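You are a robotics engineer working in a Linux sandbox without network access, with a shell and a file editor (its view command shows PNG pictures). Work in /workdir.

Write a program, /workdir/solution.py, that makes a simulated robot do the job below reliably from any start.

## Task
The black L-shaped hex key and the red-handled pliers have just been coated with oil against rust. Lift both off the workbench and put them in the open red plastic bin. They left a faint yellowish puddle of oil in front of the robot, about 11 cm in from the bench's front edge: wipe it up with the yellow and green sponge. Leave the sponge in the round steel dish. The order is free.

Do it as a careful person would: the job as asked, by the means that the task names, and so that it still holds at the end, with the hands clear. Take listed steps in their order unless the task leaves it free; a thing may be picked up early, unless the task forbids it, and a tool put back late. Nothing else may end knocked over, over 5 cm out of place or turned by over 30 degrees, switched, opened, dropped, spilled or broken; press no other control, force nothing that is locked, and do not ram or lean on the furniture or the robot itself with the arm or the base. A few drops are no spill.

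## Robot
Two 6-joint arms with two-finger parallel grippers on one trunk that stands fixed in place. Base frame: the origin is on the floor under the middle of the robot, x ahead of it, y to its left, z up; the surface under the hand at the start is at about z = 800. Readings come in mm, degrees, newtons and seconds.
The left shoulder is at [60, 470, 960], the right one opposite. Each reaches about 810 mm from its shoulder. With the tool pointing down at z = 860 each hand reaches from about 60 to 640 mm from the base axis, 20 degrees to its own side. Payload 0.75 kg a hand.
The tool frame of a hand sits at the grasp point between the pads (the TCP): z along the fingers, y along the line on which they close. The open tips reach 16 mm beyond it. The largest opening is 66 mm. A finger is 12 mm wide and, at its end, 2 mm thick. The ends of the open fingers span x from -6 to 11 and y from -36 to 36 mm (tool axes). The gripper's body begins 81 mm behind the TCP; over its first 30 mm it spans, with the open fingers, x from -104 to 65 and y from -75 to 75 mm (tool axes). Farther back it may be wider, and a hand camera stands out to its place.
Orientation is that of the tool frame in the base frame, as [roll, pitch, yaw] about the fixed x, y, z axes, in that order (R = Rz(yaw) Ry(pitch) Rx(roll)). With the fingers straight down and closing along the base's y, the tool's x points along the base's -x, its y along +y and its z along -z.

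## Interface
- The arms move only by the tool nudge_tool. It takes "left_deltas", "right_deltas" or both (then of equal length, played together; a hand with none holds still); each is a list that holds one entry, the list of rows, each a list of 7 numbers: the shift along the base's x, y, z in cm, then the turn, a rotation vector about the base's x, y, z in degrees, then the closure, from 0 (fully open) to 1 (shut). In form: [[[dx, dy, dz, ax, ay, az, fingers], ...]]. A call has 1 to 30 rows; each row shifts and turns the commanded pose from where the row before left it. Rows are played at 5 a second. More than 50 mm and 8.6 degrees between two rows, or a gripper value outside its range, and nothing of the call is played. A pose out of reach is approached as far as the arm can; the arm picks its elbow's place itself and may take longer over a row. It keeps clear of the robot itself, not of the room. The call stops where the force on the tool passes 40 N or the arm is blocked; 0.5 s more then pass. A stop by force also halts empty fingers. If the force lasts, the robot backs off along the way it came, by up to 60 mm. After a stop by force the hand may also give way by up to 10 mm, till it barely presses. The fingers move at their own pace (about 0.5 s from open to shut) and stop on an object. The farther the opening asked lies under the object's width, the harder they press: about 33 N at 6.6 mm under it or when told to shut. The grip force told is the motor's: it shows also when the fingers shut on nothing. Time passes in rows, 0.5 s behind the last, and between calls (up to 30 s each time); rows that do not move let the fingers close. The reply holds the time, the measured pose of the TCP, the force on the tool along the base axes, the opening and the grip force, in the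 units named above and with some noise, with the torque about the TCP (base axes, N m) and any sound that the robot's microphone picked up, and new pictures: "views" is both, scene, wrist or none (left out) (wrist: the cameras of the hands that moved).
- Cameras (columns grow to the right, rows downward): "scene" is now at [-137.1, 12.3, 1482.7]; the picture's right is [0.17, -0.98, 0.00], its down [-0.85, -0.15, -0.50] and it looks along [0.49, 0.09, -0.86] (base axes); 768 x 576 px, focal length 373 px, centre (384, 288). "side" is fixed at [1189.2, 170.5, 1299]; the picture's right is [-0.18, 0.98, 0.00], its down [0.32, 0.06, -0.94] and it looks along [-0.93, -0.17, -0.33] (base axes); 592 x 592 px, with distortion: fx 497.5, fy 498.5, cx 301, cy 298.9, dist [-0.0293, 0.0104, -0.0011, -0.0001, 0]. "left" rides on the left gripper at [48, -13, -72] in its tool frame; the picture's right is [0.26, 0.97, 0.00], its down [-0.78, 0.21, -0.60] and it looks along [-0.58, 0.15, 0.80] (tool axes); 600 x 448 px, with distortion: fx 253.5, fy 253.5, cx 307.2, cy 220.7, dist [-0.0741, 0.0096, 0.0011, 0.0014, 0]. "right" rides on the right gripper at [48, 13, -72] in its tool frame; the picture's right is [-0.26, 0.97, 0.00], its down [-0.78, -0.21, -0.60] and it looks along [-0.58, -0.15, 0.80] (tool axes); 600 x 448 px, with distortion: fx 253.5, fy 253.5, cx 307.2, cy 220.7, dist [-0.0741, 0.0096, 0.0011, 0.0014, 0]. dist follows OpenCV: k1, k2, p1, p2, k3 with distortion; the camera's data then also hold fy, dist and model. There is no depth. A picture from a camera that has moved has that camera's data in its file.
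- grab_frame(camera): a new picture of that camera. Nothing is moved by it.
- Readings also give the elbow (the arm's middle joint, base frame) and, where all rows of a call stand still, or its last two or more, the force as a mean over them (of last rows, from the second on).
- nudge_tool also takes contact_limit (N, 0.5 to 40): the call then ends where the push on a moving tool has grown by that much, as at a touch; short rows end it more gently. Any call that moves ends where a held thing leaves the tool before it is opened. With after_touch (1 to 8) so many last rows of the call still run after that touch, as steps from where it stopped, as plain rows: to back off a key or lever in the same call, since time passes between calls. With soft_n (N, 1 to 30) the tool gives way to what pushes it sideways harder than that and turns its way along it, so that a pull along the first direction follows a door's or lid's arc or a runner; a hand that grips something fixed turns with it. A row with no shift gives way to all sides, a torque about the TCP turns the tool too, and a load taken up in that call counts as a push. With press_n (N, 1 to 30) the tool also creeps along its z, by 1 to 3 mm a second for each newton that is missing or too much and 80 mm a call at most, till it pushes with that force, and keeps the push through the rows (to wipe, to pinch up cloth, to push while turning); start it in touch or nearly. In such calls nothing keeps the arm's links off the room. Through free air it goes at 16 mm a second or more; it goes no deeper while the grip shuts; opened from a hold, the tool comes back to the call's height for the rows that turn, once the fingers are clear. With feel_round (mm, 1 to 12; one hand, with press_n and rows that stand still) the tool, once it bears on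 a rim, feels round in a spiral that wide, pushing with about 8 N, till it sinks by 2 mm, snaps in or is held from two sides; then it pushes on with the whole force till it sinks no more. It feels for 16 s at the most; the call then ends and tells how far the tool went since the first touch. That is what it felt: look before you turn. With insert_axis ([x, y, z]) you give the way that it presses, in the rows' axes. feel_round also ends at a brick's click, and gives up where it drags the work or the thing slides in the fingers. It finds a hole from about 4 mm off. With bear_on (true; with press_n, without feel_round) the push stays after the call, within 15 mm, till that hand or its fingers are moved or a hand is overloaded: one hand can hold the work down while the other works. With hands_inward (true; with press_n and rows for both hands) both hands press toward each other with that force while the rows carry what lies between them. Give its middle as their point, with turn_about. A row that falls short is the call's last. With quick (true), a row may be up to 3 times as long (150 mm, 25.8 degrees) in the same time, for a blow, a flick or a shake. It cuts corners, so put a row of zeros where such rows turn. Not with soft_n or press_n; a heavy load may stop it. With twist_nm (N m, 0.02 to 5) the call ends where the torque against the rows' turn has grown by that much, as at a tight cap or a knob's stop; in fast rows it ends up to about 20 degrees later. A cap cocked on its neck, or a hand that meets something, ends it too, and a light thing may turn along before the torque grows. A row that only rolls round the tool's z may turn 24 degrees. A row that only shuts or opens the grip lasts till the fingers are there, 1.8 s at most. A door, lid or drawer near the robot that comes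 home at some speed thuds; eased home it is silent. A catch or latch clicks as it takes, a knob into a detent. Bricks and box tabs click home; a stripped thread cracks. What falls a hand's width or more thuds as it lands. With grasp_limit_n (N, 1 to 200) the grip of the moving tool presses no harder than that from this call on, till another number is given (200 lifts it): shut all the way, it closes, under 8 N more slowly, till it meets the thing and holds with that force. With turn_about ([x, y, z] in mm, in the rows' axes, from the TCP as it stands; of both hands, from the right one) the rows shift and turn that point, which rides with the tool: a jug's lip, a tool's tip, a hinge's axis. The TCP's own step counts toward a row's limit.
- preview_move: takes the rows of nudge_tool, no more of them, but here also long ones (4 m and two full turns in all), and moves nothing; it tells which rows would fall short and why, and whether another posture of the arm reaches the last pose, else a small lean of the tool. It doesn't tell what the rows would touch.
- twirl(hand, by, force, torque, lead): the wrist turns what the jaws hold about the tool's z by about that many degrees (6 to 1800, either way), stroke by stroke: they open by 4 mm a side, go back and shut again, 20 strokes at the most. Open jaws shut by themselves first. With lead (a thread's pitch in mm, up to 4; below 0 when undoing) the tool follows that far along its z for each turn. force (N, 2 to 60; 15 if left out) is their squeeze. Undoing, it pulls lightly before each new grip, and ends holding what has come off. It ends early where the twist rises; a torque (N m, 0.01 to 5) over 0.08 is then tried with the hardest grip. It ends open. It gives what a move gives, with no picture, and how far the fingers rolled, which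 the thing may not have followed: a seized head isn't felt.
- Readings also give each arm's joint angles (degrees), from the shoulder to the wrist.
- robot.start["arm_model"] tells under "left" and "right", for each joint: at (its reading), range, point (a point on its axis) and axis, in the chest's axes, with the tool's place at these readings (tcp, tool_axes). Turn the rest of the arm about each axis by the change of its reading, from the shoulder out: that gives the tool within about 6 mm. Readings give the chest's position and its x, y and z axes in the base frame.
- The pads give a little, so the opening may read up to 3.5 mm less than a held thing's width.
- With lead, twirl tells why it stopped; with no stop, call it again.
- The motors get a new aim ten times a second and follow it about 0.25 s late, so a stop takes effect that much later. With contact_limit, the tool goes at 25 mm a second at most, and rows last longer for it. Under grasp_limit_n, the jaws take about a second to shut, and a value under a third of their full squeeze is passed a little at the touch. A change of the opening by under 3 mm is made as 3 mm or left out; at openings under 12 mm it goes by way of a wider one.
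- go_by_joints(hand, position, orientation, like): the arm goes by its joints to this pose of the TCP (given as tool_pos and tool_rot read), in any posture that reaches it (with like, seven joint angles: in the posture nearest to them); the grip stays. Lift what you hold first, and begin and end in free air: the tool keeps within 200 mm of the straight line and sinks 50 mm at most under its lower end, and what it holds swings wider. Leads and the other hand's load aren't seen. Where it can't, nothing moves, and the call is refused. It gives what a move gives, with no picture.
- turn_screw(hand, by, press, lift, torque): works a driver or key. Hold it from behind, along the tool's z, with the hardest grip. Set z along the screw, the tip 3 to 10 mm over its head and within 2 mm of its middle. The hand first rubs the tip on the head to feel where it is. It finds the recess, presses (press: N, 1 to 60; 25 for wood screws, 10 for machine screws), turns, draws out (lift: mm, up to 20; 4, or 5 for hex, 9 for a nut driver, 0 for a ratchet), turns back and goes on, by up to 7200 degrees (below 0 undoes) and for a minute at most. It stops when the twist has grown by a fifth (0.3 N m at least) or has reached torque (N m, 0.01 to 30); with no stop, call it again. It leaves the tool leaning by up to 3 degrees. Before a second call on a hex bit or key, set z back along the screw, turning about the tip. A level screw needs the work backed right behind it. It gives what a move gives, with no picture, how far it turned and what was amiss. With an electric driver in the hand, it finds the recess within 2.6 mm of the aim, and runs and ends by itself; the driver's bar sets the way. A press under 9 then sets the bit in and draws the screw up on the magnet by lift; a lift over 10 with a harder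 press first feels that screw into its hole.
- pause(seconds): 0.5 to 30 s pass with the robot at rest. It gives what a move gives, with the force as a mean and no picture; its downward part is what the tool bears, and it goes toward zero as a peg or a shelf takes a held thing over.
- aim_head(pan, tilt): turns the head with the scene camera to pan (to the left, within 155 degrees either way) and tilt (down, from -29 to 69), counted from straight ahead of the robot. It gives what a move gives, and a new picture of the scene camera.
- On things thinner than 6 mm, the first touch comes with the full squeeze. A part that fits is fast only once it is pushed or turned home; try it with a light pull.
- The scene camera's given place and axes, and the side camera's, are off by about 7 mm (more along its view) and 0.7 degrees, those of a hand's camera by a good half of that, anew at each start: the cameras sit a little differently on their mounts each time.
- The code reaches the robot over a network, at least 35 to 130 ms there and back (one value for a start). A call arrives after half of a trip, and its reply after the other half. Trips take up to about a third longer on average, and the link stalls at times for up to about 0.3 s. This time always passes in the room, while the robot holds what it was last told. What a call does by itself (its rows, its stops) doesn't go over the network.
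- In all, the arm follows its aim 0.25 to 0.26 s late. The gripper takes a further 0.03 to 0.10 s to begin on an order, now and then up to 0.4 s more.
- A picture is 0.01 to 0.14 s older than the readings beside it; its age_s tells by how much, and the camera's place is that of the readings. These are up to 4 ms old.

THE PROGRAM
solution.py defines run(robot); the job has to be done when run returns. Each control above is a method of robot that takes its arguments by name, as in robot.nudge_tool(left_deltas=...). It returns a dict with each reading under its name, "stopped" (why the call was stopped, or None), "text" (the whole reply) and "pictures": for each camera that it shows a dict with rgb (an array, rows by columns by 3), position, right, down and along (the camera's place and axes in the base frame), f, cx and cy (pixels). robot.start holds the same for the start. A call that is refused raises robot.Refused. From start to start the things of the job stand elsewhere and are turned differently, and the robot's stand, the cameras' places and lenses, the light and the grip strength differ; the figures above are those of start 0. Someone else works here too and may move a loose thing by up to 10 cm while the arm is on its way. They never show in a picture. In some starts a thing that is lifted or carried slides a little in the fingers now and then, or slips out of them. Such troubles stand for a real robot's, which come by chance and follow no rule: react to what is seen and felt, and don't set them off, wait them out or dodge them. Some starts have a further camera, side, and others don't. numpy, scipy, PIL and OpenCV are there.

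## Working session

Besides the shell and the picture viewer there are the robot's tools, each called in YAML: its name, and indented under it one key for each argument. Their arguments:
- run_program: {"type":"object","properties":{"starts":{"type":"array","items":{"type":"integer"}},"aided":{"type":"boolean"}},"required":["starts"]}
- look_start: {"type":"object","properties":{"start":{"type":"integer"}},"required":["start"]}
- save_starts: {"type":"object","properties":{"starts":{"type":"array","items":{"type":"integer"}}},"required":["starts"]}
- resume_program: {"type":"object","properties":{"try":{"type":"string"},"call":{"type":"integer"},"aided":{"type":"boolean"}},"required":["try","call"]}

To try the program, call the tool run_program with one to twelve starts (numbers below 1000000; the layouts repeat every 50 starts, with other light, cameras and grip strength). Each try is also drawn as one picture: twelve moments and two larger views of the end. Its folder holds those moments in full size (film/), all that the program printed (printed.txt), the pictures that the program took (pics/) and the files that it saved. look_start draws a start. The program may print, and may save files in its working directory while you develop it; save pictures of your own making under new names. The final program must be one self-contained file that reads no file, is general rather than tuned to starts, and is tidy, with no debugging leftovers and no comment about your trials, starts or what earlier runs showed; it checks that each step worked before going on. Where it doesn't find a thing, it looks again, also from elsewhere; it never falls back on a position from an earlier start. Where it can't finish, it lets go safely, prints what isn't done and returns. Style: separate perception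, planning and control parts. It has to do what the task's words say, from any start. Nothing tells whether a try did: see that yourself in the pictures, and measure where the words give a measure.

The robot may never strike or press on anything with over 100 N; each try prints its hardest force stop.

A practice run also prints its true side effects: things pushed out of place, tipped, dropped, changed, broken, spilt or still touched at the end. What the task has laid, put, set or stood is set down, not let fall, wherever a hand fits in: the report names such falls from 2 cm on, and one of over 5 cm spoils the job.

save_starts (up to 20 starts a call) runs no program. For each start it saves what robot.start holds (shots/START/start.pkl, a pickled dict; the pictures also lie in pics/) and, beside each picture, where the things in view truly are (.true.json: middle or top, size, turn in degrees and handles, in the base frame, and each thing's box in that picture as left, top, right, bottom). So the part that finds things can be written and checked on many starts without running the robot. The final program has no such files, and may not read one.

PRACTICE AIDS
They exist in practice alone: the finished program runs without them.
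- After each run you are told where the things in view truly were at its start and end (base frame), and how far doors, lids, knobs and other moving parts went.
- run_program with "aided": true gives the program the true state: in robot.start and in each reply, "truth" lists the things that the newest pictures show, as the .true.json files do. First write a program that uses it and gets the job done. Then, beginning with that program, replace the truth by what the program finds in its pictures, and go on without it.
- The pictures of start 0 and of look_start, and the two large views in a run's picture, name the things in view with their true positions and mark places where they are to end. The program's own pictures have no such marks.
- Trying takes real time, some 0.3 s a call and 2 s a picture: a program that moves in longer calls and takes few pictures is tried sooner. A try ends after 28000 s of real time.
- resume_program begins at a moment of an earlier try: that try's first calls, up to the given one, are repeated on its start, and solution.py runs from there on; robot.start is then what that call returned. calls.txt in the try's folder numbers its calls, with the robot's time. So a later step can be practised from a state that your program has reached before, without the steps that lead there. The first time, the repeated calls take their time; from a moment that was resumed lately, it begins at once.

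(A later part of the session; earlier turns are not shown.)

```bash
cd /workdir; cat src/b_perception.py | head -520
```

```text
# ======================================================================================
# Perception
# ======================================================================================

class Grid:
    """A raster on the bench; rows run along x and columns along y."""

    def __init__(self, middle, half, step):
        half = np.broadcast_to(half, 2)
        self.step = step
        self.origin = np.array(middle[:2], float) - half
        self.shape = tuple(int(2 * h / step) + 1 for h in half)

    def xy(self, index):
        return self.origin + np.asarray(index) * self.step

    def index(self, xy):
        return (np.asarray(xy)[..., :2] - self.origin) / self.step

    @cached_property
    def points(self):
        return self.xy(np.moveaxis(np.indices(self.shape), 0, -1))


def disc(radius):
    size = 2 * int(round(radius)) + 1
    return cv2.getStructuringElement(cv2.MORPH_ELLIPSE, (size, size))


def blur(image, sigma):
    rows, columns = np.broadcast_to(sigma, 2)
    return cv2.GaussianBlur(image.astype(np.float32), (0, 0), sigmaX=float(columns), sigmaY=float(rows))


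def masked_blur(image, mask, sigma):
    return blur(image * mask, sigma) / (blur(mask, sigma) + 1e-4)


def climb(score, start, steps, tolerance=0.02):
    """The nearest maximum of score."""
    start, steps = np.array(start, float), np.array(steps, float)
    simplex = np.vstack([np.zeros(len(start)), np.eye(len(start))])
    found = minimize(lambda x: -score(start + x * steps), simplex[0], method="Nelder-Mead",
                     options={"initial_simplex": simplex, "xatol": tolerance, "fatol": 1e-3})
    return start + found.x * steps


class View:
    """A picture with its camera. Tones are log(R/G), log(B/G) and log(G), less the wood's."""

    def __init__(self, picture, wood_tone=None):
        self.rgb = np.ascontiguousarray(picture["rgb"])
        self.position = np.array(picture["position"], float)
        axes = np.array([picture["right"], picture["down"], picture["along"]]).T
        self.axes = Rotation.from_matrix(axes).as_matrix()
        self.focal = np.array([picture["f"], picture.get("fy", picture["f"])])
        self.centre = np.array([picture["cx"], picture["cy"]])
        self.distortion = picture.get("dist")
        self.clear = np.ones(self.rgb.shape[:2], np.float32)
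        red, green, blue = np.moveaxis(np.log(blur(self.rgb, 0.6) + 4), -1, 0)
        tones = np.dstack([red - green, blue - green, green])
        self.wood_tone = self._wood_tone(tones, wood_tone)
        self.tones = tones - self.wood_tone

    def _wood_tone(self, tones, earlier):
        grid = Grid(ZONE_MIDDLE, (170, 500), 4)
        samples = self.from_above(tones, grid, 0)[self.from_above(self.clear, grid, 0) > 0.99]
        tone = np.array([0.11, -0.38, 4.8], np.float32) if earlier is None else earlier
        windows = [(0.25, 0.22, 1.1), (0.1, 0.12, 0.6)] if earlier is None else [(0.08, 0.1, 0.6)]
        for window in windows:
            alike = samples[np.all(np.abs(samples - tone) < window, axis=1)]
            if len(alike) > 300:
                tone = np.median(alike, axis=0)
        return tone

    def project(self, points):
        seen = (points - self.position) @ self.axes
        x, y = np.moveaxis(np.clip(seen[..., :2] / np.maximum(seen[..., 2:], 1e-3), -2, 2), -1, 0)
        if self.distortion is not None:
            k1, k2, p1, p2, k3 = self.distortion
            r2 = x * x + y * y
            gain = 1 + r2 * (k1 + r2 * (k2 + r2 * k3))
            x, y = (x * gain + 2 * p1 * x * y + p2 * (r2 + 2 * x * x),
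                    y * gain + p1 * (r2 + 2 * y * y) + 2 * p2 * x * y)
        return np.stack([x, y], -1) * self.focal + self.centre

    def from_above(self, image, grid, height):
        """The image resampled on a level plane; zero outside the picture."""
        pixels = self.project(at_height(grid.points, height)).astype(np.float32)
        return cv2.remap(image, pixels[..., 0], pixels[..., 1], cv2.INTER_LINEAR)

    def sample(self, image, points):
        return map_coordinates(image, np.moveaxis(self.project(points), -1, 0)[::-1], order=1)

    def hide(self, parts, margin):
        """Marks what these convex parts cover as not in view."""
        covered = np.zeros(self.clear.shape, np.uint8)
        for part in parts:
            cv2.fillConvexPoly(covered, cv2.convexHull(self.project(part).round().astype(np.int32)), 1)
        self.clear[cv2.dilate(covered, disc(margin)) > 0] = 0

    @cached_property
    def colours(self):
        """For each colour, how surely each pixel has it."""
        u, v, light = np.moveaxis(self.tones, -1, 0)
        red, green = ramp(u, 0.14, 0.34), ramp(u, -0.18, -0.34) * ramp(v, 0.35, 0.25)
        grey = ramp(v, 0.08, 0.2) * ramp(np.abs(u + 0.1), 0.25, 0.15)
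        yellow = ramp(0.2 * np.clip(light, 0, 0.5) - v, 0.12, 0.24) * (1 - green) * (1 - red)
        wood = (np.abs(u) < 0.11) & (v < 0.13) & (v > -0.25) & (light > -0.85) & (light < 0.45)
        return {"red": red, "green": green, "yellow": yellow, "steel": grey, "wood": wood.astype(np.float32)}


# ---- where a hand's camera is --------------------------------------------------------

def wood_grain(view, grid, finest):
    """The bench's grain from above, at even contrast, and where it shows."""
    wood = cv2.morphologyEx(view.colours["wood"], cv2.MORPH_CLOSE, np.ones((2, 2), np.uint8))
    shows = view.from_above(cv2.erode(wood, np.ones((5, 5), np.uint8)) * view.clear, grid, 0) > 0.99
    light = view.from_above(view.tones[..., 2], grid, 0)
    grain = (masked_blur(light, shows, finest / grid.step) - masked_blur(light, shows, 9 / grid.step)) * shows
    contrast = np.sqrt(masked_blur(grain * grain, shows, 20 / grid.step)) + 0.01
    return np.clip(grain / contrast, -2, 2).astype(np.float32), shows.astype(np.float32)


def match_patches(grain, shows, reference, reference_shows, reach, size=26):
    """For patches of grain: their places, their places in the reference, and the likeness."""
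    padded, matches = np.pad(reference, reach), []
    for i, j in product(*(range(0, n - size, size // 2) for n in grain.shape)):
        patch, mask = grain[i:i + size, j:j + size], shows[i:i + size, j:j + size]
        if mask.mean() < 0.5 or reference_shows[i:i + size, j:j + size].mean() < 0.5:
            continue
        area = padded[i:i + size + 2 * reach, j:j + size + 2 * reach]
        energy = np.maximum(cv2.matchTemplate(area * area, mask, cv2.TM_CCORR), 0.2 * size * size)
        like = cv2.matchTemplate(area, patch, cv2.TM_CCORR) / np.sqrt((patch * patch).sum() * energy + 1e-6)
        u, v = np.unravel_index(like.argmax(), like.shape)
        if like[u, v] > 0.3 and 0 < u < 2 * reach and 0 < v < 2 * reach:
            fine = [(a - c) / (2 * (a - 2 * b + c) - 1e-9) for a, b, c in (like[u - 1:u + 2, v], like[u, v - 1:v + 2])]
            place = np.argwhere(mask).mean(0) + (i, j)
            matches.append([*place, *(place + (u - reach, v - reach) + fine), like[u, v]])
    matches = np.array(matches).reshape(-1, 5)
    return matches[:, :2], matches[:, 2:4], matches[:, 4]


def register(view, reference, doubt, doubt_angle):
    """Corrects the view's camera so that its wood grain lies on the reference's. False if it can't."""
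    position, axes = view.position, view.axes
    height = position[2] - BENCH
    grid = Grid(position + axes[:, 2] * height * 0.6, min(300, 1.3 * height + 40), 2.0)
    known = wood_grain(reference, grid, 1.5)
    change, agree = np.zeros(6), np.zeros(0, bool)
    for reach, scales in ((2 * doubt + 2 * doubt_angle * height, (12, 6, 3)), (12, (4, 2)), (6, (1.5,))):
        here, there, likeness = match_patches(*wood_grain(view, grid, 2.2), *known, int(reach / grid.step))
        if len(here) < 10:
            agree = np.zeros(0, bool)
            break
        rays = (at_height(grid.xy(here), 0) - view.position) @ view.axes @ axes.T

        def misses(x):
            start, ways = position + x[:3], rays @ turned(x[3:]).T
            return start[:2] + ways[:, :2] * ((BENCH - start[2]) / ways[:, 2:]) - grid.xy(there)

        def residuals(x, scale):
            miss = misses(x)
            square = (miss * miss).sum(1) + 1e-9
            weight = 2 * likeness * np.sqrt(np.log1p(square / scale ** 2) / square)
            return np.r_[(miss * weight[:, None]).ravel(), x[:3] / doubt, x[3:] / doubt_angle]

        for scale in scales:
            change = least_squares(residuals, change, args=(scale,), method="lm", max_nfev=200,
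                                   x_scale=[5, 5, 5, 0.03, 0.03, 0.03]).x
        view.position, view.axes = position + change[:3], turned(change[3:]) @ axes
        agree = (np.linalg.norm(misses(change), axis=1) < 2.5) & (likeness > 0.55)
    if agree.sum() >= 14 and agree.mean() > 0.55:
        return True
    view.position, view.axes = position, axes
    return False


def camera_offset(view, tcp, tool, sign):
    """How far a hand's camera sits from its nominal place (tool axes), by the open fingertips.

    Returns the offset and how crisply the fingertips showed."""
    outline = TIP_OUTLINE * [1, sign, 1]
    share = np.linspace(0.1, 0.9, 9)[:, None]
    bright = np.log(blur(view.rgb.max(2), 0.8) + 10)

    def contrast(image, offset):
        pixels = view.project((outline - offset) @ tool.T + tcp)
        starts, ways = pixels[:, :-1, None], np.diff(pixels, axis=1)[:, :, None]
        outward = ways[..., ::-1] * [1, -1] / np.linalg.norm(ways, axis=-1, keepdims=True)
        outward *= 1.5 * sign * np.array([1, -1])[:, None, None, None]
        outer, inner = (map_coordinates(image, np.moveaxis(starts + ways * share + s * outward, -1, 0)[::-1], order=1)
                        for s in (1, -1))
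        return np.clip(outer - inner, -1, 1.5).mean()

    soft = blur(bright, 2)
    offset = max(corners(span(-9, 9, 1.5), span(-7.5, 7.5, 1.5), span(-9, 9, 3)), key=lambda o: contrast(soft, o))
    for image in (soft, bright):
        offset = climb(lambda o: contrast(image, o), offset, (1, 1, 1))
    return offset, contrast(bright, offset)


# ---- where the things are ------------------------------------------------------------

@lru_cache(None)
def template(mark, radius):
    """Points in and round a mark, with weights that sum to 1/2 and to -1/2."""
    axis = span(-radius - mark.rim, radius + mark.rim, 1.5)
    points = np.stack(np.meshgrid(axis, axis), -1).reshape(-1, 2)
    depth = mark.outline(points)
    inside, around = (depth < 0) & (depth > -mark.hollow), (depth > 0) & (depth < mark.rim)
    weights = inside / inside.sum() / 2 - around / around.sum() / 2
    return points[inside | around], weights[inside | around]


def evidence(view, mark, grid, floor):
    """From above: 1 where the mark's colour shows and -1 where another does; and what is in view."""
    height = floor + mark.height
    clear = (view.from_above(view.clear, grid, height) > 0.99).astype(np.float32)
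    if mark.colour == "thin dark":
        red_light = view.from_above(view.tones[..., 0] + view.tones[..., 2], grid, height)
        darker = cv2.morphologyEx(red_light, cv2.MORPH_BLACKHAT, disc(10 / grid.step))
        grey = view.from_above(view.colours["steel"], grid, height)
        off_platform = grid.points[..., 0] > PLATFORM_EDGE + 35
        has = (ramp(darker + 0.4 * grey, 0.3, 0.8) * off_platform).astype(np.float32)
    else:
        has = view.from_above(view.colours[mark.colour], grid, height)
    return (2 * has - 1) * clear, clear


def refine_flat(view, thing):
    """The best fit of a flat mark close to where the thing is thought to lie.

    What the part in view leaves open stays as it was."""
    kind = thing.kind
    grid = Grid(thing.xy, kind.radius + 40, 1.0)
    points, weights = template(kind.mark, kind.radius)
    sharp, seen = evidence(view, kind.mark, grid, thing.floor)
    inside = weights > 0

    def placed(pose):
        return Thing(kind, *pose[:3], thing.side, thing.floor, np.clip(pose[3], 0, PLIERS_SPREAD) * kind.hinged)

    def fit(image, pose):
        cells = grid.index(placed(pose).world(points)).T
        has, shows = (map_coordinates(layer, cells, order=1) for layer in (image, seen))
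        shares = [has[part].sum() / max(shows[part].sum(), 0.15 * part.sum()) for part in (inside, ~inside)]
        return (shares[0] - shares[1]) / 2, shows[inside].mean()

    def score(image, pose):
        return fit(image, pose)[0] - (placed(pose).shift_from(thing) / 80) ** 2 - 1e-3 * abs(pose[3] - thing.spread)

    pose = (thing.x, thing.y, thing.yaw, thing.spread)
    for image, step in ((blur(sharp, 2.5), 3), (blur(sharp, 0.8), 1)):
        pose = climb(lambda p: score(image, p), pose, (step, step, step * DEG, 2 * step * DEG), 0.05)
    match, visible = fit(sharp, pose)
    return replace(placed(pose), match=match, visible=visible)


def find_flat(view, kind, middle, half, floor):
    """The best fit of a flat mark anywhere in an area."""
    grid = Grid(middle, np.add(half, 40), 3.0)
    image, _ = evidence(view, kind.mark, grid, floor)
    points, weights = template(kind.mark, kind.radius)
    size = 2 * int((kind.radius + kind.mark.rim + 10) / grid.step) + 1
    peaks = []
    for yaw, side, spread in product(np.arange(0, kind.symmetry, 5 * DEG) if kind.symmetry else [0.0],
                                     (1, -1) if kind.handed else (1,),
                                     np.linspace(0, PLIERS_SPREAD, 4 if kind.hinged else 1)):
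        shape, kernel = Thing(kind, 0, 0, yaw, side, floor, spread), np.zeros((size, size), np.float32)
        np.add.at(kernel, tuple(np.round(shape.world(points) / grid.step).astype(int).T + size // 2), weights)
        score = cv2.filter2D(image, -1, kernel, borderType=cv2.BORDER_CONSTANT)
        best = np.unravel_index(score.argmax(), score.shape)
        x, y = grid.xy(best)
        peaks.append((score[best], replace(shape, x=x, y=y)))
    rivals = []
    for _, thing in sorted(peaks, key=lambda peak: -peak[0]):
        if len(rivals) < 3 and all(thing.shift_from(other) > 40 for other in rivals):
            rivals.append(thing)
    return max((refine_flat(view, thing) for thing in rivals), key=lambda t: t.match * t.visible)


def refine_solid(view, thing, doubt=80.0, size=200):
    """The best fit of a thing's coloured silhouette within about doubt of where it is thought to lie."""
    colours = [colour for colour, _ in thing.kind.blocks]
    pixels = view.project(np.vstack(thing.solids()))
    zoom = size / (1.5 * np.ptp(pixels, axis=0).max() + 1)
    origin = (pixels.min(0) + pixels.max(0) - size / zoom) / 2
    to_window = np.array([[zoom, 0, -zoom * origin[0]], [0, zoom, -zoom * origin[1]]])
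    clear = cv2.warpAffine(view.clear, to_window, (size, size))
    has = {colour: masked_blur(cv2.warpAffine(view.colours[colour], to_window, (size, size)), clear, size / 120) * clear
           for colour in set(colours)}

    def placed(pose):
        return replace(thing, x=pose[0], y=pose[1], yaw=pose[2])

    def fit(pose):
        """Agreeing less disagreeing pixels, those in view, and all of the silhouette."""
        parts, drawn = placed(pose).solids(), np.zeros((size, size), np.uint8)
        outward = parts[-1].mean(0) - parts[0].mean(0)
        face = max(parts[0] @ outward)
        for i in range(len(parts))[::1 if view.position @ outward > face else -1]:
            outline = cv2.convexHull(np.round((view.project(parts[i]) - origin) * zoom * 16).astype(np.int32))
            cv2.fillConvexPoly(drawn, outline, 1 + colours.index(colours[i]), shift=4)
        agreeing, in_view = sum(has[c][drawn == 1 + colours.index(c)].sum() for c in has), clear[drawn > 0].sum()
        return 2 * agreeing - in_view, in_view, np.count_nonzero(drawn)

    pose = (thing.x, thing.y, thing.yaw)
    area = fit(pose)[2] + 1
    for step in (doubt / 12, 2.0):
        pose = climb(lambda p: fit(p)[0] / area - (placed(p).shift_from(thing) / doubt) ** 2 / 2,
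                     pose, (step, step, step / thing.kind.radius), 0.15)
    balance, in_view, area = fit(pose)
    return replace(placed(pose), match=balance / max(in_view, sum(has.values()).sum(), 1), visible=in_view / (area + 1))


def find_solid(view, kind, middle, half, floor):
    """The best fit of a silhouette, in any posture, to the largest patches of its colours."""
    grid = Grid(middle, half, 4.0)
    coloured = sum(view.colours[colour] for colour in dict(kind.blocks)) * view.clear
    patches = cv2.morphologyEx((view.from_above(coloured, grid, floor + kind.height / 2) > 0.5).astype(np.uint8),
                               cv2.MORPH_OPEN, disc(kind.radius / 30))
    _, _, stats, middles = cv2.connectedComponentsWithStats(patches)
    places = grid.xy(middles[1 + np.argsort(-stats[1:, cv2.CC_STAT_AREA])[:2], ::-1])
    fits = [refine_solid(view, Thing(posture, *place, yaw, floor=floor), 240, 80) for place, posture, yaw in
            product(places, SPONGE_POSTURES if kind == SPONGE else [kind], np.arange(0, 2 * np.pi, 45 * DEG))
            if yaw < posture.symmetry or kind is BIN]
    best = sorted(fits, key=lambda t: -t.match * t.visible)[:3]
    return max((refine_solid(view, thing) for thing in best), key=lambda t: t.match * t.visible, default=None)


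def refine(view, thing):
    return (refine_solid if thing.kind.blocks else refine_flat)(view, thing)


def find(view, kind, middle=ZONE_MIDDLE, half=ZONE_HALF, floor=0.0):
    """The thing in an area, or None if nothing there is enough like it."""
    thing = (find_solid if kind.blocks else find_flat)(view, kind, middle, half, floor)
    return thing if thing and thing.match * np.sqrt(thing.visible) > kind.least_match else None


def track(view, known, middle=ZONE_MIDDLE, half=ZONE_HALF):
    """A known thing as this view shows it; known if its place isn't in view, None if it is gone."""
    near, other = refine(view, known), find(view, known.kind, middle, half, known.floor)
    hidden = near.visible < 0.2
    if other and other.shift_from(near) > 5 and (hidden or other.match > near.match + 0.1):
        return other
    return known if hidden else near if near.match > 0.7 * known.kind.least_match else None


def follow_up(view, kind, known):
    """Where the thing is by the head camera: known as long as the view doesn't contradict it."""
    seen = track(view, known) if known else find(view, kind)
    return known if known and seen and seen.shift_from(known) < 12 else seen


def shows_in_bin(view, kind, box):
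    """Whether this view, from above, shows the tool lying in the bin."""
    seen = find(view, PLIERS_ON_RED if kind is PLIERS else kind, box.xy, 90, BIN_FLOOR + 2)
    return bool(seen) and box.distance(seen.world((45, 0))) < -8


def broad_patches(colour):
    """Where a colour shows, less the thin patches that reflections make."""
    return cv2.morphologyEx((blur(colour, 2) > 0.5).astype(np.uint8), cv2.MORPH_OPEN, disc(25))


def denting_finger(view, pose):
    """The side, along the tool's y, of a finger that has landed on the sponge and dents it; 0 for none."""
    face = max((broad_patches(view.colours[colour]) for colour in ("green", "yellow")), key=np.sum)
    outlines, _ = cv2.findContours(face, cv2.RETR_EXTERNAL, cv2.CHAIN_APPROX_NONE)
    depths = {0: 8.0}    # pixels
    for outline, side in product(sorted(outlines, key=cv2.contourArea)[-1:], (-1, 1)):
        hull, points = cv2.convexHull(outline), outline[:, 0].astype(float)
        tip = view.project(pose[:3] + orientation(pose) @ (0, side * MAX_OPENING / 2, -8))
        near = points[np.linalg.norm(points - tip, axis=1) < 70]
        depths[side] = max((cv2.pointPolygonTest(hull, point, True) for point in near), default=0.0)
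    return max(depths, key=depths.get)


def sponge_fills_hand(view, pose):
    """Whether the sponge reaches from one open fingertip to the other."""
    by_tips = corners((0,), (-29, -27, 27, 29), (0,)) @ orientation(pose).T + pose[:3]
    return view.sample(broad_patches(view.colours["green"] + view.colours["yellow"]), by_tips).sum() >= 3


# ---- the oil -------------------------------------------------------------------------

OIL = Grid((430, 0), (230, 400), 2.0)
OIL_MIDDLE = np.array([380.0, 0.0])   # in front of the robot
FAINTEST_OIL = 0.024


def widened(mask, by):
    return cv2.dilate(mask.astype(np.uint8), disc(by / OIL.step)) > 0


def oil_film(views, things):
    """How much yellower than the rest of its plank the bare bench is."""
    red, blue, light = np.moveaxis(np.mean([view.from_above(view.tones, OIL, 0) for view in views], axis=0), -1, 0)
    bare = np.min([view.from_above(view.colours["wood"] * view.clear, OIL, 0) for view in views], axis=0) > 0.99
    for thing in things:
        bare &= thing.distance(OIL.points) > thing.kind.height / 6
    bare = cv2.erode(bare.astype(np.uint8), disc(1)) > 0
    bare &= masked_blur(light, bare, 3) > masked_blur(light, bare, 40) - 0.3    # not in shadow
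    bare &= masked_blur(red, bare, 3) < masked_blur(red, bare, 40) + 0.025     # nor lit by something red
    blue, film = masked_blur(blue, bare, 1.2), np.zeros(OIL.shape)
    for _ in range(3):
        film = masked_blur(blue, bare & (film < 0.015), (2, 25)) - blue
    return cv2.morphologyEx(film * bare, cv2.MORPH_OPEN, disc(2))


def find_puddle(film, sources):
    """The strongest patch of film, by preference where the things lay that dripped, and how strong it is."""
    likely = 0.5 * ramp(np.linalg.norm(OIL.points - OIL_MIDDLE, axis=-1), 300, 150)
    for thing in sources:
        likely = np.maximum(likely, ramp(thing.distance(OIL.points), 120, 20))
    peak = np.unravel_index((blur(film, 8) * likely).argmax(), OIL.shape)
    distance = np.linalg.norm(OIL.points - OIL.xy(peak), axis=-1)
    strength = np.percentile(film[distance < 20], 75)
    oily = ((film > 0.4 * strength) & (distance < 70)) | (distance < 20)
    _, labels = cv2.connectedComponents(widened(oily, 6).astype(np.uint8))
    return labels == labels[peak], strength


def oil_left(film, puddle, strength):
    """Where film still shows in and round the puddle; specks don't count."""
    oily = (film > max(0.35 * strength, FAINTEST_OIL)) & widened(puddle, 15)
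    return cv2.morphologyEx(oily.astype(np.uint8), cv2.MORPH_OPEN, disc(2)) > 0


# ---- the bench and what else stands on it --------------------------------------------

GROUND = Grid((450, 0), (500, 900), 2.0)
OVERHANG = 44.0


def front_edge(view):
    """The x of the bench's front edge, where its top gives way to something darker."""
    grid = Grid((300, 0), (140, 300), 2.0)
    light = view.from_above(view.tones[..., 2], grid, 0)
    profile = np.ma.median(np.ma.array(light, mask=view.from_above(view.clear, grid, 0) < 0.99), axis=1).filled(0)
    dark = np.convolve(profile < np.median(profile[-40:]) - 0.25, np.ones(5), "valid") == 5
    return grid.xy((np.flatnonzero(dark).max(initial=0) + 4, 0))[0]


def map_clutter(view, edge):
    """The most that can stand on the bench, from all that isn't wood. What is tall may overhang."""
    coarse = Grid(GROUND.xy(np.array(GROUND.shape) // 2), (500, 900), 4.0)
    x, y = np.moveaxis(coarse.points, -1, 0)
    light = view.tones[..., 2]
    large = cv2.morphologyEx(view.clear * (1 - view.colours["wood"]) * (light < 0.3), cv2.MORPH_OPEN, disc(2))
    small = (cv2.morphologyEx(light, cv2.MORPH_BLACKHAT, disc(8)) > 0.4) * cv2.erode(view.clear, disc(7))
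    small = cv2.dilate(cv2.morphologyEx(small, cv2.MORPH_OPEN, np.ones((3, 3), np.uint8)), disc(3))
    other = cv2.morphologyEx(np.maximum(large, small), cv2.MORPH_CLOSE, disc(8))
    standing = (x > edge + 25) & ((np.abs(y) < ZONE_HALF[1]) | (x > ZONE_MIDDLE[0]))
    heights = np.zeros(coarse.shape, np.float32)
    for height in range(0, 300, 10):
        standing &= view.from_above(other, coarse, height) > 0.5
        heights += 10 * standing
    heights = np.maximum(heights, cv2.dilate(heights * (heights > 100), disc(OVERHANG / coarse.step)))
    heights = np.maximum(heights, PLATFORM_HEIGHT * (x < PLATFORM_EDGE)).astype(np.float32)
    return cv2.resize(heights, GROUND.shape[::-1], interpolation=cv2.INTER_NEAREST)
```

```bash
cd /workdir; cat src/c_planning.py
```

```text
# ======================================================================================
# Planning
# ======================================================================================

class Terrain:
    """The heights over the bench that a hand and its load have to clear."""

    def __init__(self, edge, clutter, things):
        self.edge, self.heights, self.wider = edge, clutter.copy(), {}
        for thing in things:
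            low, high = (GROUND.index(thing.xy + way * thing.kind.radius).astype(int) for way in (-1, 1))
            window = tuple(slice(max(a, 0), b + 1) for a, b in zip(low, high))
            self.heights[window] += thing.heights(GROUND.points[window])

    def lowest(self, points, places, margin):
        """How low the fingertips can go at each place, with these points about them staying clear."""
        if margin not in self.wider:
            heights = cv2.dilate(self.heights, disc(margin / GROUND.step))
            self.wider[margin] = heights + (heights > 25) * np.float32(margin / 2)
        stride = (GROUND.shape[1], 1)
        cells = np.round(GROUND.index(places)).astype(int) @ stride
        cells = cells[:, None] + np.round(points[:, :2] / GROUND.step).astype(int) @ stride
        return BENCH + (self.wider[margin].take(cells, mode="clip") - points[:, 2].astype(np.float32)).max(1)

    def from_edge(self, points, places):
        """How far in from the bench's front edge all the points lie, at each place."""
        return places[:, 0] + points[:, 0].min() - self.edge


@dataclass(frozen=True)
class Grip:
    """A way to hold a thing."""
    kind: Kind
    side: int
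    hold: Hold
    turn: float
    lean: float        # about the line on which the fingers close
    roll: float
    opening: float

    def pose(self, thing):
        """The hand's pose that holds the thing so while it lies flat."""
        yaw = thing.yaw + self.turn
        corner = 5 * abs(np.sin(self.lean)) + self.opening / 2 * abs(np.sin(self.roll))
        height = thing.floor + max(self.hold.height, corner)
        return np.r_[thing.world(self.hold.point), BENCH + height, yaw, spin(yaw) @ (self.roll, self.lean)]

    def in_hand(self, local, height):
        """Points of the held thing in tool axes, measured from between the fingertips."""
        thing = Thing(self.kind, 0, 0, 0, self.side)
        pose = self.pose(thing)
        return (at_height(thing.world(local), height) - pose[:3]) @ orientation(pose)

    @cached_property
    def load(self):
        return np.vstack([self.in_hand(self.kind.footprint, height) for height in (0, self.kind.height)])

    @cached_property
    def dangling(self):
        """About where the load's long end would hang if it swung between the fingers."""
        return corners((-30, 30), (-20, 20), (0.75 * np.abs(self.load[:, 0]).max(),))

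    def points(self, arm, loaded):
        if not loaded:
            return hand_points(arm.sign, self.opening)
        return np.vstack([self.load, hand_points(arm.sign, self.hold.release)])

    def thing_at(self, pose):
        """Where the held thing lies if the hand lets go in this pose."""
        origin, ahead = self.in_hand([(0, 0), (1, 0)], 0) @ orientation(pose).T + pose[:3]
        return Thing(self.kind, *origin[:2], np.arctan2(*(ahead - origin)[1::-1]), self.side)


@dataclass(frozen=True)
class Plan:
    cost: float = np.inf
    pose: np.ndarray = None
    arm: Arm = None
    grip: Grip = None

    def __bool__(self):
        return bool(np.isfinite(self.cost))


def cheapest(plans):
    return min(plans, key=lambda plan: plan.cost, default=Plan())


def best_place(costs, pose, places, arm, grip):
    best = np.argmin(costs)
    return Plan(costs[best], np.r_[places[best], pose[2:]], arm, grip)


def strain(arm, pose, places):
    """The cost of stretching the arm and rolling the wrist to take this pose at each place."""
    wrist = arm.wrist(at_height(places, pose[2] - BENCH), orientation(pose))
    stretch = np.linalg.norm(wrist, axis=1)
    roll = np.abs(wrap(pose[3] - np.arctan2(wrist[:, 1], wrist[:, 0])))
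    cost = 4 * ramp(stretch, REACH - 60, REACH) ** 2 + ramp(roll, 110 * DEG, WRIST_ROLL)
    return np.where((stretch <= REACH) & (stretch > 200) & (roll <= WRIST_ROLL), cost, np.inf)


def crowding(pose, places, points, terrain):
    """The cost of coming close to other things in this pose at each place."""
    cost, close, points = np.zeros(len(places)), np.arange(len(places)), points @ orientation(pose).T
    for margin, price in ((24, 0.5), (14, 1.5), (8, 4), (4, np.inf)):
        if len(close):
            close = close[terrain.lowest(points, places[close], margin) > pose[2] + 1.5]
            cost[close] += price
    return cost


def effort(arm, pose, places, points, terrain):
    cost = strain(arm, pose, places)
    reached = np.isfinite(cost)
    cost[reached] += crowding(pose, places[reached], points, terrain)
    return cost


def skew(arm, pose, places):
    """The cost of a sponge that doesn't point at the shoulder: along that line the arm drags and swerves."""
    x, y = (places - arm.shoulder[:2]).T
    return 3 * np.sin(pose[3] - np.arctan2(y, x)) ** 2


def grips(thing):
    """The ways to hold a thing, each with the cost of its awkwardness; the easiest come first."""
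    ways = []
    for hold in (hold for hold in thing.kind.holds if thing.spread <= hold.most_spread):
        rolls = [(0, 0)] + [(way * roll, cost) for roll, cost in hold.rolls for way in (-1, 1)]
        for (opening, narrow), (roll, uneven), half, lean in product(hold.openings, rolls, (0, np.pi), range(-40, 41, 8)):
            grip = Grip(thing.kind, thing.side, hold, hold.direction + half, lean * DEG, roll * DEG, opening)
            ways.append((hold.cost + narrow + uneven + (lean / 18) ** 2, grip))
    return sorted(ways, key=lambda way: way[0])


def plan_picks(arm, thing, terrain, count):
    """The best few ways, all unlike each other, for this arm to take the thing."""
    best = defaultdict(Plan)
    for cost, grip in grips(thing):
        manner = (grip.turn, grip.lean)
        if cost < best[manner].cost:
            pose = grip.pose(thing)
            cost += effort(arm, pose, pose[None, :2], grip.points(arm, False), terrain)[0]
            best[manner] = cheapest([best[manner], Plan(cost, pose, arm, grip)])
    return sorted(filter(None, best.values()), key=lambda plan: plan.cost)[:count]


def plan_drop(arm, grip, box, terrain):
    """Where in the bin to let go of a tool: as low as the hand can get, and with one end on the floor."""
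    places = box.world(Grid((0, 0), (48, 36), 6).points.reshape(-1, 2))
    hand, floor, plans = hand_points(arm.sign, grip.hold.release), BENCH + BIN_FLOOR, []
    hand = hand[hand[:, 2] > -160]
    for turn, lean, roll in product(range(0, 360, 15), (0, -10, 10, -20, 20), (0, -8, 8)):
        yaw = box.yaw + turn * DEG
        pose = np.r_[box.xy, BENCH + 70, yaw, spin(yaw) @ (roll * DEG, lean * DEG)]
        tool = orientation(pose)
        load, points = grip.load @ tool.T, hand @ tool.T
        cost = strain(arm, pose, places) + (lean / 20) ** 2 + (roll / 8) ** 2
        fit = np.isfinite(cost)
        fit[fit] = terrain.lowest(load, places[fit], 8) < BENCH + 70
        if fit.any():
            bare, loaded = (np.array([terrain.lowest(part, places[fit], margin) for margin in (4, 8, 14)])
                            for part in (points, load))
            levels, low, high = np.maximum(bare, loaded), load[:, 2].min(), load[:, 2].max()
            falls = levels + (low + high - grip.kind.height) / 2 - floor
            gap = np.maximum(np.maximum(bare[1], levels[0]) + low - floor, 0) * ramp(falls[0], 8, 24)
            cost = cost[fit] + (0.15, 0.1, 0.05) @ np.clip(falls, 12, 90) + 0.3 * gap + 4 * ramp(falls[0], 33, 43)
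            cost[falls[0] > 43] = np.inf
            plans.append(best_place(cost, at_level(pose, levels[0, cost.argmin()]), places[fit], arm, grip))
    return cheapest(plans)


def plan_rest(arm, grip, terrain, near, receiver=None):
    """A free place on the bench to set a thing down, where the receiving arm can take it well."""
    shifts = Grid((380, 0), (160, 400), 20).points.reshape(-1, 2)
    takers = [(cost, way) for cost, way in grips(Thing(grip.kind, 0, 0, 0, grip.side))
              if cost < 2 and receiver]
    plans = []
    for yaw in np.arange(0, 2 * np.pi, 15 * DEG):
        thing = Thing(grip.kind, 0, 0, yaw, grip.side)
        pose = grip.pose(thing)
        places = shifts + pose[:2]
        cost = effort(arm, pose, places, grip.points(arm, True), terrain) + np.linalg.norm(places - near, axis=1) / 300
        cost += skew(arm, pose, places) * (grip.kind == SPONGE)
        inset = terrain.from_edge(grip.load @ orientation(pose).T, places)
        cost += np.where(inset > 5, 2 * ramp(inset, 40, 5), np.inf)
        fit = np.isfinite(cost)
        if fit.any() and receiver:
            cost[fit] += np.min([extra + effort(receiver, way.pose(thing), shifts[fit] + way.pose(thing)[:2],
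                                                way.points(receiver, False), terrain) for extra, way in takers], axis=0)
        plans.append(best_place(cost, pose, places, arm, grip))
    return cheapest(plans)


def plan_delivery(arm, grip, box, terrain, near):
    """Into the bin or, if this arm can't do that well, to where the other arm can take over."""
    drop = plan_drop(arm, grip, box, terrain)
    if box.y * arm.sign > 0:
        return drop
    relay = plan_rest(arm, grip, terrain, near, arm.other)
    return cheapest([drop, replace(relay, cost=relay.cost + 18)])


def plan_stowing(tool, box, terrain):
    """The way to take a tool that gets it into the bin best."""
    return cheapest(replace(pick, cost=pick.cost + plan_delivery(arm, pick.grip, box, terrain, tool.xy).cost)
                    for arm in (LEFT, RIGHT) for pick in plan_picks(arm, tool, terrain, 9))


def plan_dish(arm, grip, dish, terrain):
    plans, points = [], hand_points(arm.sign, grip.hold.release)
    for yaw in np.arange(0, 2 * np.pi, 15 * DEG):
        pose = grip.pose(Thing(grip.kind, dish.x, dish.y, yaw, floor=DISH_FLOOR))
        place = pose[None, :2]
        plans.append(best_place(effort(arm, pose, place, points, terrain) + skew(arm, pose, place), pose, place, arm, grip))
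    return cheapest(plans)


def longest_run(allowed):
    """The indices of the longest unbroken stretch of allowed places."""
    runs = np.split(np.arange(len(allowed)), np.flatnonzero(np.diff(allowed)) + 1)
    return max((run[allowed[run]] for run in runs), key=len)


def plan_wipe(arm, grip, oil, terrain):
    """Broadside strokes to and fro over the oily points; the plan's pose is the row of their ends."""
    plans, step, sinking = [], 8.0, 6.0
    points = np.vstack([grip.load, hand_points(arm.sign, grip.hold.widths[1]) + (0, 0, sinking)])
    for yaw in np.arange(0, 2 * np.pi, 15 * DEG):
        sponge = Thing(grip.kind, *oil.mean(0), yaw)
        pose, local = grip.pose(sponge), sponge.local(oil)
        (left, near), (right, far) = local.min(0), local.max(0)
        inset = min(25, (right - left) / 2)
        lanes = []
        for lane in sorted(span(left + inset, right - inset, 40), key=abs):
            stops = np.array([(lane, y) for y in span(near - 20, far + 20, step)])
            places = sponge.world(stops + grip.hold.point)
            costs = strain(arm, pose, places) + skew(arm, pose, places)
            costs[terrain.from_edge(grip.load @ orientation(pose).T, places) < -10] = np.inf
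            lanes.append((stops, places, costs, crowding(pose, places, points, terrain)))
        for most_crowded in (0, 0.5, 2):
            ends, cost, rubbed = [], 0.0, np.zeros(len(oil))
            for stops, places, costs, crowded in lanes:
                run = longest_run(np.isfinite(costs) & (crowded <= most_crowded))
                if len(run) > 3:
                    ends.append([np.r_[places[i], pose[2:]] for i in (run[0], run[-1])])
                    cost += costs[run].mean()
                    rubbed += step * (grip.kind.outline(local[:, None] - stops[run]) < -5).sum(1)
            if ends:
                cost = cost / len(ends) + 2 * most_crowded + 60 * (1 - ramp(rubbed, 0, 30).mean())
                plans.append(Plan(cost, np.array(ends), arm, grip))
    return cheapest(plans)


def plan_toppling(sponge, terrain):
    """Where to push the top of a sponge that stands on edge: to where there is room, and best green side up."""
    plans = []
    for arm, way in product((LEFT, RIGHT), (-1, 1)):
        for pick in plan_picks(arm, sponge, terrain, 6):
            places = sponge.world(pick.grip.hold.point + np.outer((30, 55), (0, way)))
            cost = pick.cost + (way > 0) + effort(arm, pick.pose, places, pick.grip.points(arm, True), terrain).max()
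            plans.append(Plan(cost, np.r_[places[-1], pick.pose[2:]], arm, pick.grip))
    return cheapest(plans)


def plan_sponging(sponge, oil, dish, terrain):
    """The way to take the sponge that serves best for the wiping, if any is due, and for the dish."""
    plans = []
    for arm in (LEFT, RIGHT):
        for pick in plan_picks(arm, sponge, terrain, 18):
            cost = pick.cost + plan_dish(arm, pick.grip, dish, terrain).cost
            if oil is not None and np.isfinite(cost):
                cost += plan_wipe(arm, pick.grip, oil, terrain).cost
            plans.append(replace(pick, cost=cost))
    return cheapest(plans)


def search_spots(box):
    """Places to look at from close by: in the bin, behind it, and then all over the bench."""
    by_bin = [box.xy, box.xy * (1 + 170 / np.linalg.norm(box.xy))] if box else []
    return by_bin + list(np.array([(500, 100), (480, -130), (330, -100), (500, -380), (300, -380), (330, 520)], float))


def plan_viewpoint(spot):
    """The nearer arm, and a pose from which its camera looks down on the spot."""
    arm = LEFT if spot[1] > 0 else RIGHT
    outward = (spot - arm.shoulder[:2]) / np.linalg.norm(spot - arm.shoulder[:2])
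    return arm, np.r_[spot - 50 * outward, BENCH + 190, np.arctan2(outward[1], outward[0]), 0, 0]


def plan_route(arm, start, goal, points, terrain, least):
    """Up, across at a level that clears everything on the way, and to over the goal."""
    start, goal = arm.unwound(start), arm.unwound(goal)
    count = int(max(np.linalg.norm(goal[:2] - start[:2]) / 25, np.abs(goal[3:] - start[3:]).max() / (10 * DEG))) + 2
    line, level = np.linspace(start, goal, count), least
    for _ in range(2):
        route = [arm.within_reach(at_level(pose, level)) for pose in line]
        level = max(least, 22 + max(terrain.lowest(points @ orientation(p).T, p[None, :2], 24)[0] for p in route))
    levels = np.maximum(level, np.linspace(start[2], level, count))
    return [arm.within_reach(at_level(pose, z)) for pose, z in zip(line, levels)]
```

```bash
cd /workdir; cat src/d_control.py; cat src/z_dev.py
```

```text
# ======================================================================================
# Control
# ======================================================================================

class Setback(Exception):
    """A step didn't work; the job looks again and goes on from what it finds."""


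class Impasse(Setback):
    """A setback that another try is unlikely to get over."""


class Link:
    """The robot and its newest readings."""

    def __init__(self, robot):
        self.robot, self.reply = robot, robot.start

    def call(self, control, **arguments):
        try:
            self.reply = getattr(self.robot, control)(**arguments)
        except self.robot.Refused as refusal:
            raise Setback(f"the robot refused a call: {refusal}") from refusal
        return self.reply

    def head_picture(self):
        return self.robot.grab_frame(camera="scene")["pictures"]["scene"]


class Hand:
    """A hand, moved in the working frame: its readings are corrected by what its camera sees."""

    SLACK = 16.0     # of a lift is lost to the joints' friction
    FRICTION = 6.0   # N that a hand reads as upward push while it sinks through free air
    STIFFNESS = 0.5  # N more push for each mm that the command lies deeper

    def __init__(self, link, arm):
        self.link, self.arm = link, arm
        self.shift, self.twist = np.zeros(3), np.eye(3)
        self.camera_offsets = []
        self.aside = 1.3 * arm.sign    # along the tool's y, from where the camera sees the sponge to where it is
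        self.opening = MAX_OPENING
        self.stopped = None
        self.grip = None
        self.firm = None    # width of the grip, for as long as it can be trusted

    def reading(self, name):
        return np.array(self.link.reply[f"{self.arm.name}_{name}"], float)

    def _as_read(self):
        tool = Rotation.from_euler("xyz", self.reading("tool_rot"), degrees=True).as_matrix()
        return self.reading("tool_pos"), tool

    @property
    def pose(self):
        tcp, tool = self._as_read()
        return self.arm.unwound(as_pose(tcp + tool @ TIP + self.shift, self.twist @ tool))

    @property
    def points(self):
        if not self.grip:
            return hand_points(self.arm.sign, self.opening)
        return np.vstack([self.grip.points(self.arm, True), self.grip.dangling])

    def _near_parts(self):
        parts = [part - TIP for part in finger_parts(self.reading("width"))]
        return parts + [self.grip.load] if self.grip else parts

    def solids(self):
        """The arm, the hand and its load as convex point sets."""
        pose = self.pose
        tool, joint = orientation(pose), corners(*[(-35, 35)] * 3)
        parts = self._near_parts() + [part - TIP for part in body_parts(self.arm.sign)]
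        ends = (self.arm.shoulder, self.arm.shoulder + self.arm.wrist(pose[:3], tool))
        links = [np.vstack([joint + self.reading("elbow"), joint + end]) for end in ends]
        return [part @ tool.T + pose[:3] for part in parts] + links

    def _send(self, rows, **options):
        closure = float(1 - self.opening / MAX_OPENING)
        deltas = [[[*map(float, row), closure] for row in rows]]
        return self.link.call("nudge_tool", **{f"{self.arm.name}_deltas": deltas}, **options)["stopped"]

    def _check_grip(self):
        """Fingers that have lost their load close; those that were only loose for a moment don't."""
        def changed():
            return self.firm and abs(self.reading("width") - self.firm) > self.grip.hold.give

        if changed() or self.reading("gripper_force") < 1.5 or self.link.reply["stopped"]:
            self._send(np.zeros((6, 6)))
        name = self.grip.kind.name
        if self.reading("width") < 3.5:
            self.grip = self.firm = None
            raise Setback(f"the {name} slipped out of the fingers")
        if changed():
            self.firm = None
            raise Setback(f"the {name} slid in the fingers")

    def _play(self, rows, **options):
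        """False if the robot stopped before the last row."""
        self.stopped = next(filter(None, (self._send(rows[i:i + 30], **options) for i in range(0, len(rows), 30))), None)
        if self.grip:
            self._check_grip()
        return not self.stopped

    def follow(self, poses, pace=25.0, **options):
        """Moves through the poses at pace mm a row; False if the robot stopped on the way."""
        chain = [self.pose]
        for pose in map(self.arm.unwound, poses):
            way = pose - chain[-1]
            count = max(np.linalg.norm(way[:3]) / pace, np.linalg.norm(way[3:]) / (min(pace, 25) * 0.3 * DEG))
            chain += list(np.linspace(chain[-1], pose, int(count) + 2)[1:])
        tools = [self.twist.T @ orientation(pose) for pose in chain]
        tcps = [pose[:3] - tool @ TIP for pose, tool in zip(chain, tools)]
        turns = [Rotation.from_matrix(b @ a.T).as_rotvec(degrees=True) for a, b in zip(tools, tools[1:])]
        return self._play(np.hstack([np.diff(tcps, axis=0) / 10, turns]), **options)

    def move(self, poses, pace=25.0, **options):
        if not self.follow(poses, pace, **options):
            raise Setback(f"the {self.arm.name} arm was stopped: {self.stopped}")

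    def lift(self, level):
        """Straight up; near the bench in short steps, since the hand swerves as its joints come loose."""
        spot = self.pose
        for _ in range(15):
            if self.pose[2] < min(level - 5, BENCH + 60):
                self.follow([at_level(spot, self.pose[2] + np.clip((level - self.pose[2]) / 2, 7, 12))], 8)
        for _ in range(3):
            if self.pose[2] < level - 5:
                self.move([self.arm.within_reach(at_level(spot, level + self.SLACK))], 20)

    def sink(self, goal, level, tolerance=np.inf):
        """Down over the goal in short steps, each taking out the error that is left.

        Ends at the level, within tolerance of the goal's line, or resting lightly on what bears the hand."""
        unmet = 0.0
        for _ in range(40):
            before = self.pose[2]
            if before < level + 1.5 and np.linalg.norm(self.pose[:2] - goal[:2]) < tolerance or before < level - 4:
                return
            step = np.clip(before - level + 1, 0.5, 15 if before > level + 35 else 8)
            self.move([self.arm.within_reach(at_level(goal, before - step))], step / 2 + 0.5)
            gained, push = before - self.pose[2], self.reading("ft_force")[2] - self.FRICTION
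            unmet = (gained < 0.7 * step) * unmet + step - gained
            if push > 4.5:
                self.move([at_level(self.pose, self.pose[2] + np.clip((push - 3) / self.STIFFNESS, 0, unmet))], 8)
                return

    def descend(self, goal, level, allowance, tolerance=np.inf):
        """Sinks to the level, or to a touch no more than allowance above it; a loose load may touch sooner."""
        self.sink(goal, level, tolerance)
        if self.pose[2] > level + allowance and (self.firm or not self.grip):
            self.firm = None
            raise Setback(f"the {self.arm.name} hand met something on its way down")

    def rub(self, goal):
        """Presses the load on the bench and slides it to the goal; returns how often the robot stopped.

        Friction leaves the first stroke short, so a second one makes up the rest."""
        stops = 0
        for _ in range(2):
            if np.linalg.norm(self.pose[:2] - goal[:2]) > 6:
                stops += not self.follow([at_level(goal, self.pose[2])], 15, press_n=2, insert_axis=[0, 0, -1])
        return stops

    def shut(self, force):
        """Returns the width at which the fingers come to rest."""
        self.opening = 0.0
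        for _ in range(2):
            self._play(np.zeros((4, 6)), grasp_limit_n=force)
        return float(self.reading("width"))

    def take_hold(self, grip):
        width = self.shut(grip.hold.force)
        if grip.hold.widths[0] < width < grip.hold.widths[1]:
            self.grip, self.firm = grip, width
        return bool(self.grip)

    def open(self, opening):
        self.opening, self.grip, self.firm = opening, None, None
        self._play(np.zeros((4, 6)), grasp_limit_n=FULL_FORCE)

    def open_rising(self, opening):
        """Opens once the hand has begun to rise, so that its first swerve is over."""
        self.grip = None
        self.lift(self.pose[2] + 10)
        self.open(opening)

    def look(self, reference):
        """The hand camera's view in the working frame; it also renews the correction of the readings."""
        self._play(np.zeros((1, 6)), views="wrist")
        view = View(self.link.reply["pictures"][self.arm.name], reference.wood_tone)
        tcp, tool = self._as_read()
        if len(self.camera_offsets) < 5 and not self.grip and self.reading("width") > MAX_OPENING - 1:
            offset, contrast = camera_offset(view, tcp, tool, self.arm.sign)
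            if contrast > 0.55:
                self.camera_offsets.append(offset)
        if self.camera_offsets:
            view.position = view.position + tool @ np.median(self.camera_offsets, axis=0)
        tip, axes = tcp + tool @ TIP, view.axes
        lever = view.position - tip
        view.hide([part @ tool.T + tip for part in self._near_parts()], 6)
        view.position, view.axes = tip + self.shift + self.twist @ lever, self.twist @ axes
        register(view, reference, 10, 4 * DEG)
        self.twist = view.axes @ axes.T
        self.shift = view.position - self.twist @ lever - tip
        return view


# ---------------------------------------------------------------- development only
import time as _time, traceback as _tb, builtins as _b
np.set_printoptions(precision=1, suppress=True, linewidth=220)
_out = open("log.txt", "w")
def _log(*a): _b.print(*a, file=_out, flush=True)
def print(*a): _b.print(f"[#{_n[0]}]", *a); _log("!!", *a)
def _fp(p): return f"{np.asarray(p)[:3]} {np.asarray(p)[3:] / DEG}"
def _ft(t): return "None" if t is None else f"{t.kind.name}{[k is t.kind for k in SPONGE_POSTURES].index(True) if t.kind == SPONGE else ""}({t.x:.1f},{t.y:.1f},{t.yaw / DEG:.1f},{t.side}{" s%.0f" % (t.spread / DEG) if t.spread else ""} m{t.match:.2f} v{t.visible:.2f})"
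def _fg(g): return f"{g.kind.name} at {g.hold.point} turn {g.turn / DEG:.0f} lean {g.lean / DEG:.0f} roll {g.roll / DEG:.0f} open {g.opening}"
def _wrap(owner, name, after):
    inner = getattr(owner, name) if not isinstance(owner, dict) else owner[name]
    def outer(*a, **k):
        t = _time.process_time()
        r = inner(*a, **k)
        after(r, _time.process_time() - t, *a, **k)
        return r
    owner.__setitem__(name, outer) if isinstance(owner, dict) else setattr(owner, name, outer)
def _before(owner, name, before):
    inner = getattr(owner, name)
    def outer(*a, **k):
        before(*a, **k)
        return inner(*a, **k)
    setattr(owner, name, outer)
_n = [0]
def _call(r, dt, link, control, **k):
    _n[0] += 1
    h = "left" if "left_deltas" in k else "right"
    extra = {a: b for a, b in k.items() if "deltas" not in a}
    if control == "nudge_tool":
        rows = np.array(k[h + "_deltas"][0])
        _log(f"    #{_n[0]} t{r['t']:.0f} {h} {len(rows)} rows {rows[:, :3].sum(0) * 10} {extra or ''} -> w {r[h + '_width']} g {r[h + '_gripper_force']} F {r[h + '_ft_force']}", ("STOP " + r["stopped"][:110]) if r["stopped"] else "",
              "".join(" | " + l for l in r["text"].splitlines() if "sound" in l.lower() or "hear" in l.lower()))
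    if "truth" in r and r.get("pictures"):
        _log("      truth", "; ".join(f"{t['name'][-6:]} {np.array(t['centre'])} y{t.get('yaw')} t{t.get('tilt')}" for t in r["truth"] if t["name"] in ("hex key", "pliers", "sponge", "parts bin", "steel parts dish")))
_wrap(Link, "call", _call)
_wrap(Link, "head_picture", lambda r, dt, link: _n.__setitem__(0, _n[0] + 1))
_wrap(Hand, "follow", lambda r, dt, h, poses, *a, **k: _log(f"      goal {_fp(h.arm.unwound(poses[-1]))} err {_fp(h.pose - h.arm.unwound(poses[-1]))}"))
_ok = [None]
_wrap(globals(), "register", lambda r, *a: _ok.__setitem__(0, r))
_wrap(Hand, "look", lambda r, dt, h, ref: _log(f"  look {h.arm.name} ok={_ok[0]} shift {h.shift} twist {Rotation.from_matrix(h.twist).as_rotvec(degrees=True)} pose {_fp(h.pose)} offs {h.camera_offsets[-1:]}"))
_wrap(Worker, "survey", lambda r, dt, j: _log(f"  survey #{_n[0]} moved={r}", " ".join(_ft(t) for t in j.things.values()) if r else ""))
_wrap(globals(), "track", lambda r, dt, v, t, *a: _log(f"  track {_ft(t)} -> {_ft(r)}"))
_wrap(globals(), "shows_in_bin", lambda r, dt, v, k, b: _log(f"  in bin {k.name} {r} {_ft(find_flat(v, PLIERS_ON_RED if k is PLIERS else k, b.xy, 90, BIN_FLOOR + 2))}"))
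_wrap(globals(), "find_puddle", lambda r, dt, *a: _log(f"  puddle {OIL.points[r[0]].mean(0)} area {r[0].sum() * 4} strength {r[1]:.3f}"))
_wrap(globals(), "sponge_fills_hand", lambda r, dt, v, p: _log(f"  fills hand {r} #{_n[0]}"))
_wrap(globals(), "denting_finger", lambda r, dt, v, p: _log(f"  dent {r} #{_n[0]}"))
_before(Hand, "open_rising", lambda h, o: _log(f"  RELEASE sponge from z {h.pose[2]:.1f}"))
_before(Worker, "topple", lambda w, plan: _log(f"TOPPLE {plan.arm.name} {_fg(plan.grip)} cost {plan.cost:.1f} {_fp(plan.pose)}"))
_wrap(globals(), "oil_left", lambda r, dt, film, p, s: _log(f"  oil left {r.sum() * 4} mm2; film max {film[p].max():.3f} mean {film[p].mean():.3f} of {s:.3f}"))
_k = [0]
def _film(r, dt, *a):
    _k[0] += 1
    im = cv2.cvtColor(np.clip(r / 0.08 * 255, 0, 255).astype(np.uint8), cv2.COLOR_GRAY2BGR)
    cv2.imwrite(f"oil{_k[0]}.png", im[::-1, ::-1])
_wrap(globals(), "oil_film", _film)
_wrap(globals(), "map_clutter", lambda r, dt, v, e: (cv2.imwrite("ground.png", np.clip(r, 0, 255).astype(np.uint8)[::-1, ::-1]), _log(f"  edge {e}")))
def _held(v, dt, h, ref):
    if h.grip:
        im = v.rgb[..., ::-1].copy(); p = h.pose
        n = len(h.grip.load) // 2
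        for x, y in v.project((h.grip.load[:n] + h.grip.load[n:]) / 2 @ orientation(p).T + p[:3]): cv2.circle(im, (int(x), int(y)), 2, (0, 255, 255), -1)
        cv2.imwrite(f"held{_n[0]:03d}.png", im)
_wrap(Hand, "look", _held)
_before(Hand, "open", lambda h, o: h.grip and _log(f"  RELEASE {h.grip.kind.name} z {h.pose[2]:.1f} load low {(h.grip.load @ orientation(h.pose).T)[:, 2].min() + h.pose[2]:.0f} high {(h.grip.load @ orientation(h.pose).T)[:, 2].max() + h.pose[2]:.0f}"))
_before(Worker, "take", lambda w, plan: _log(f"TAKE {plan.arm.name} {_fg(plan.grip)} cost {plan.cost:.1f} {_fp(plan.pose)}"))
_before(Worker, "set_down", lambda w, plan, *a: _log(f"PUT {plan.arm.name} {plan.grip.kind.name} cost {plan.cost:.1f} {_fp(plan.pose)}"))
_before(Worker, "wipe", lambda w, plan: _log(f"WIPE {plan.arm.name} cost {plan.cost:.1f} {_fp(plan.pose[0, 0])} {plan.pose[..., :2].round().tolist()}"))
_before(Worker, "search", lambda w, kind: _log(f"SEARCH {kind.name}"))
_carry = Job.carry_out
def _carry_out(job):
    try:
        _carry(job)
    except Exception:
        print(_tb.format_exc()); raise
Job.carry_out = _carry_out
```

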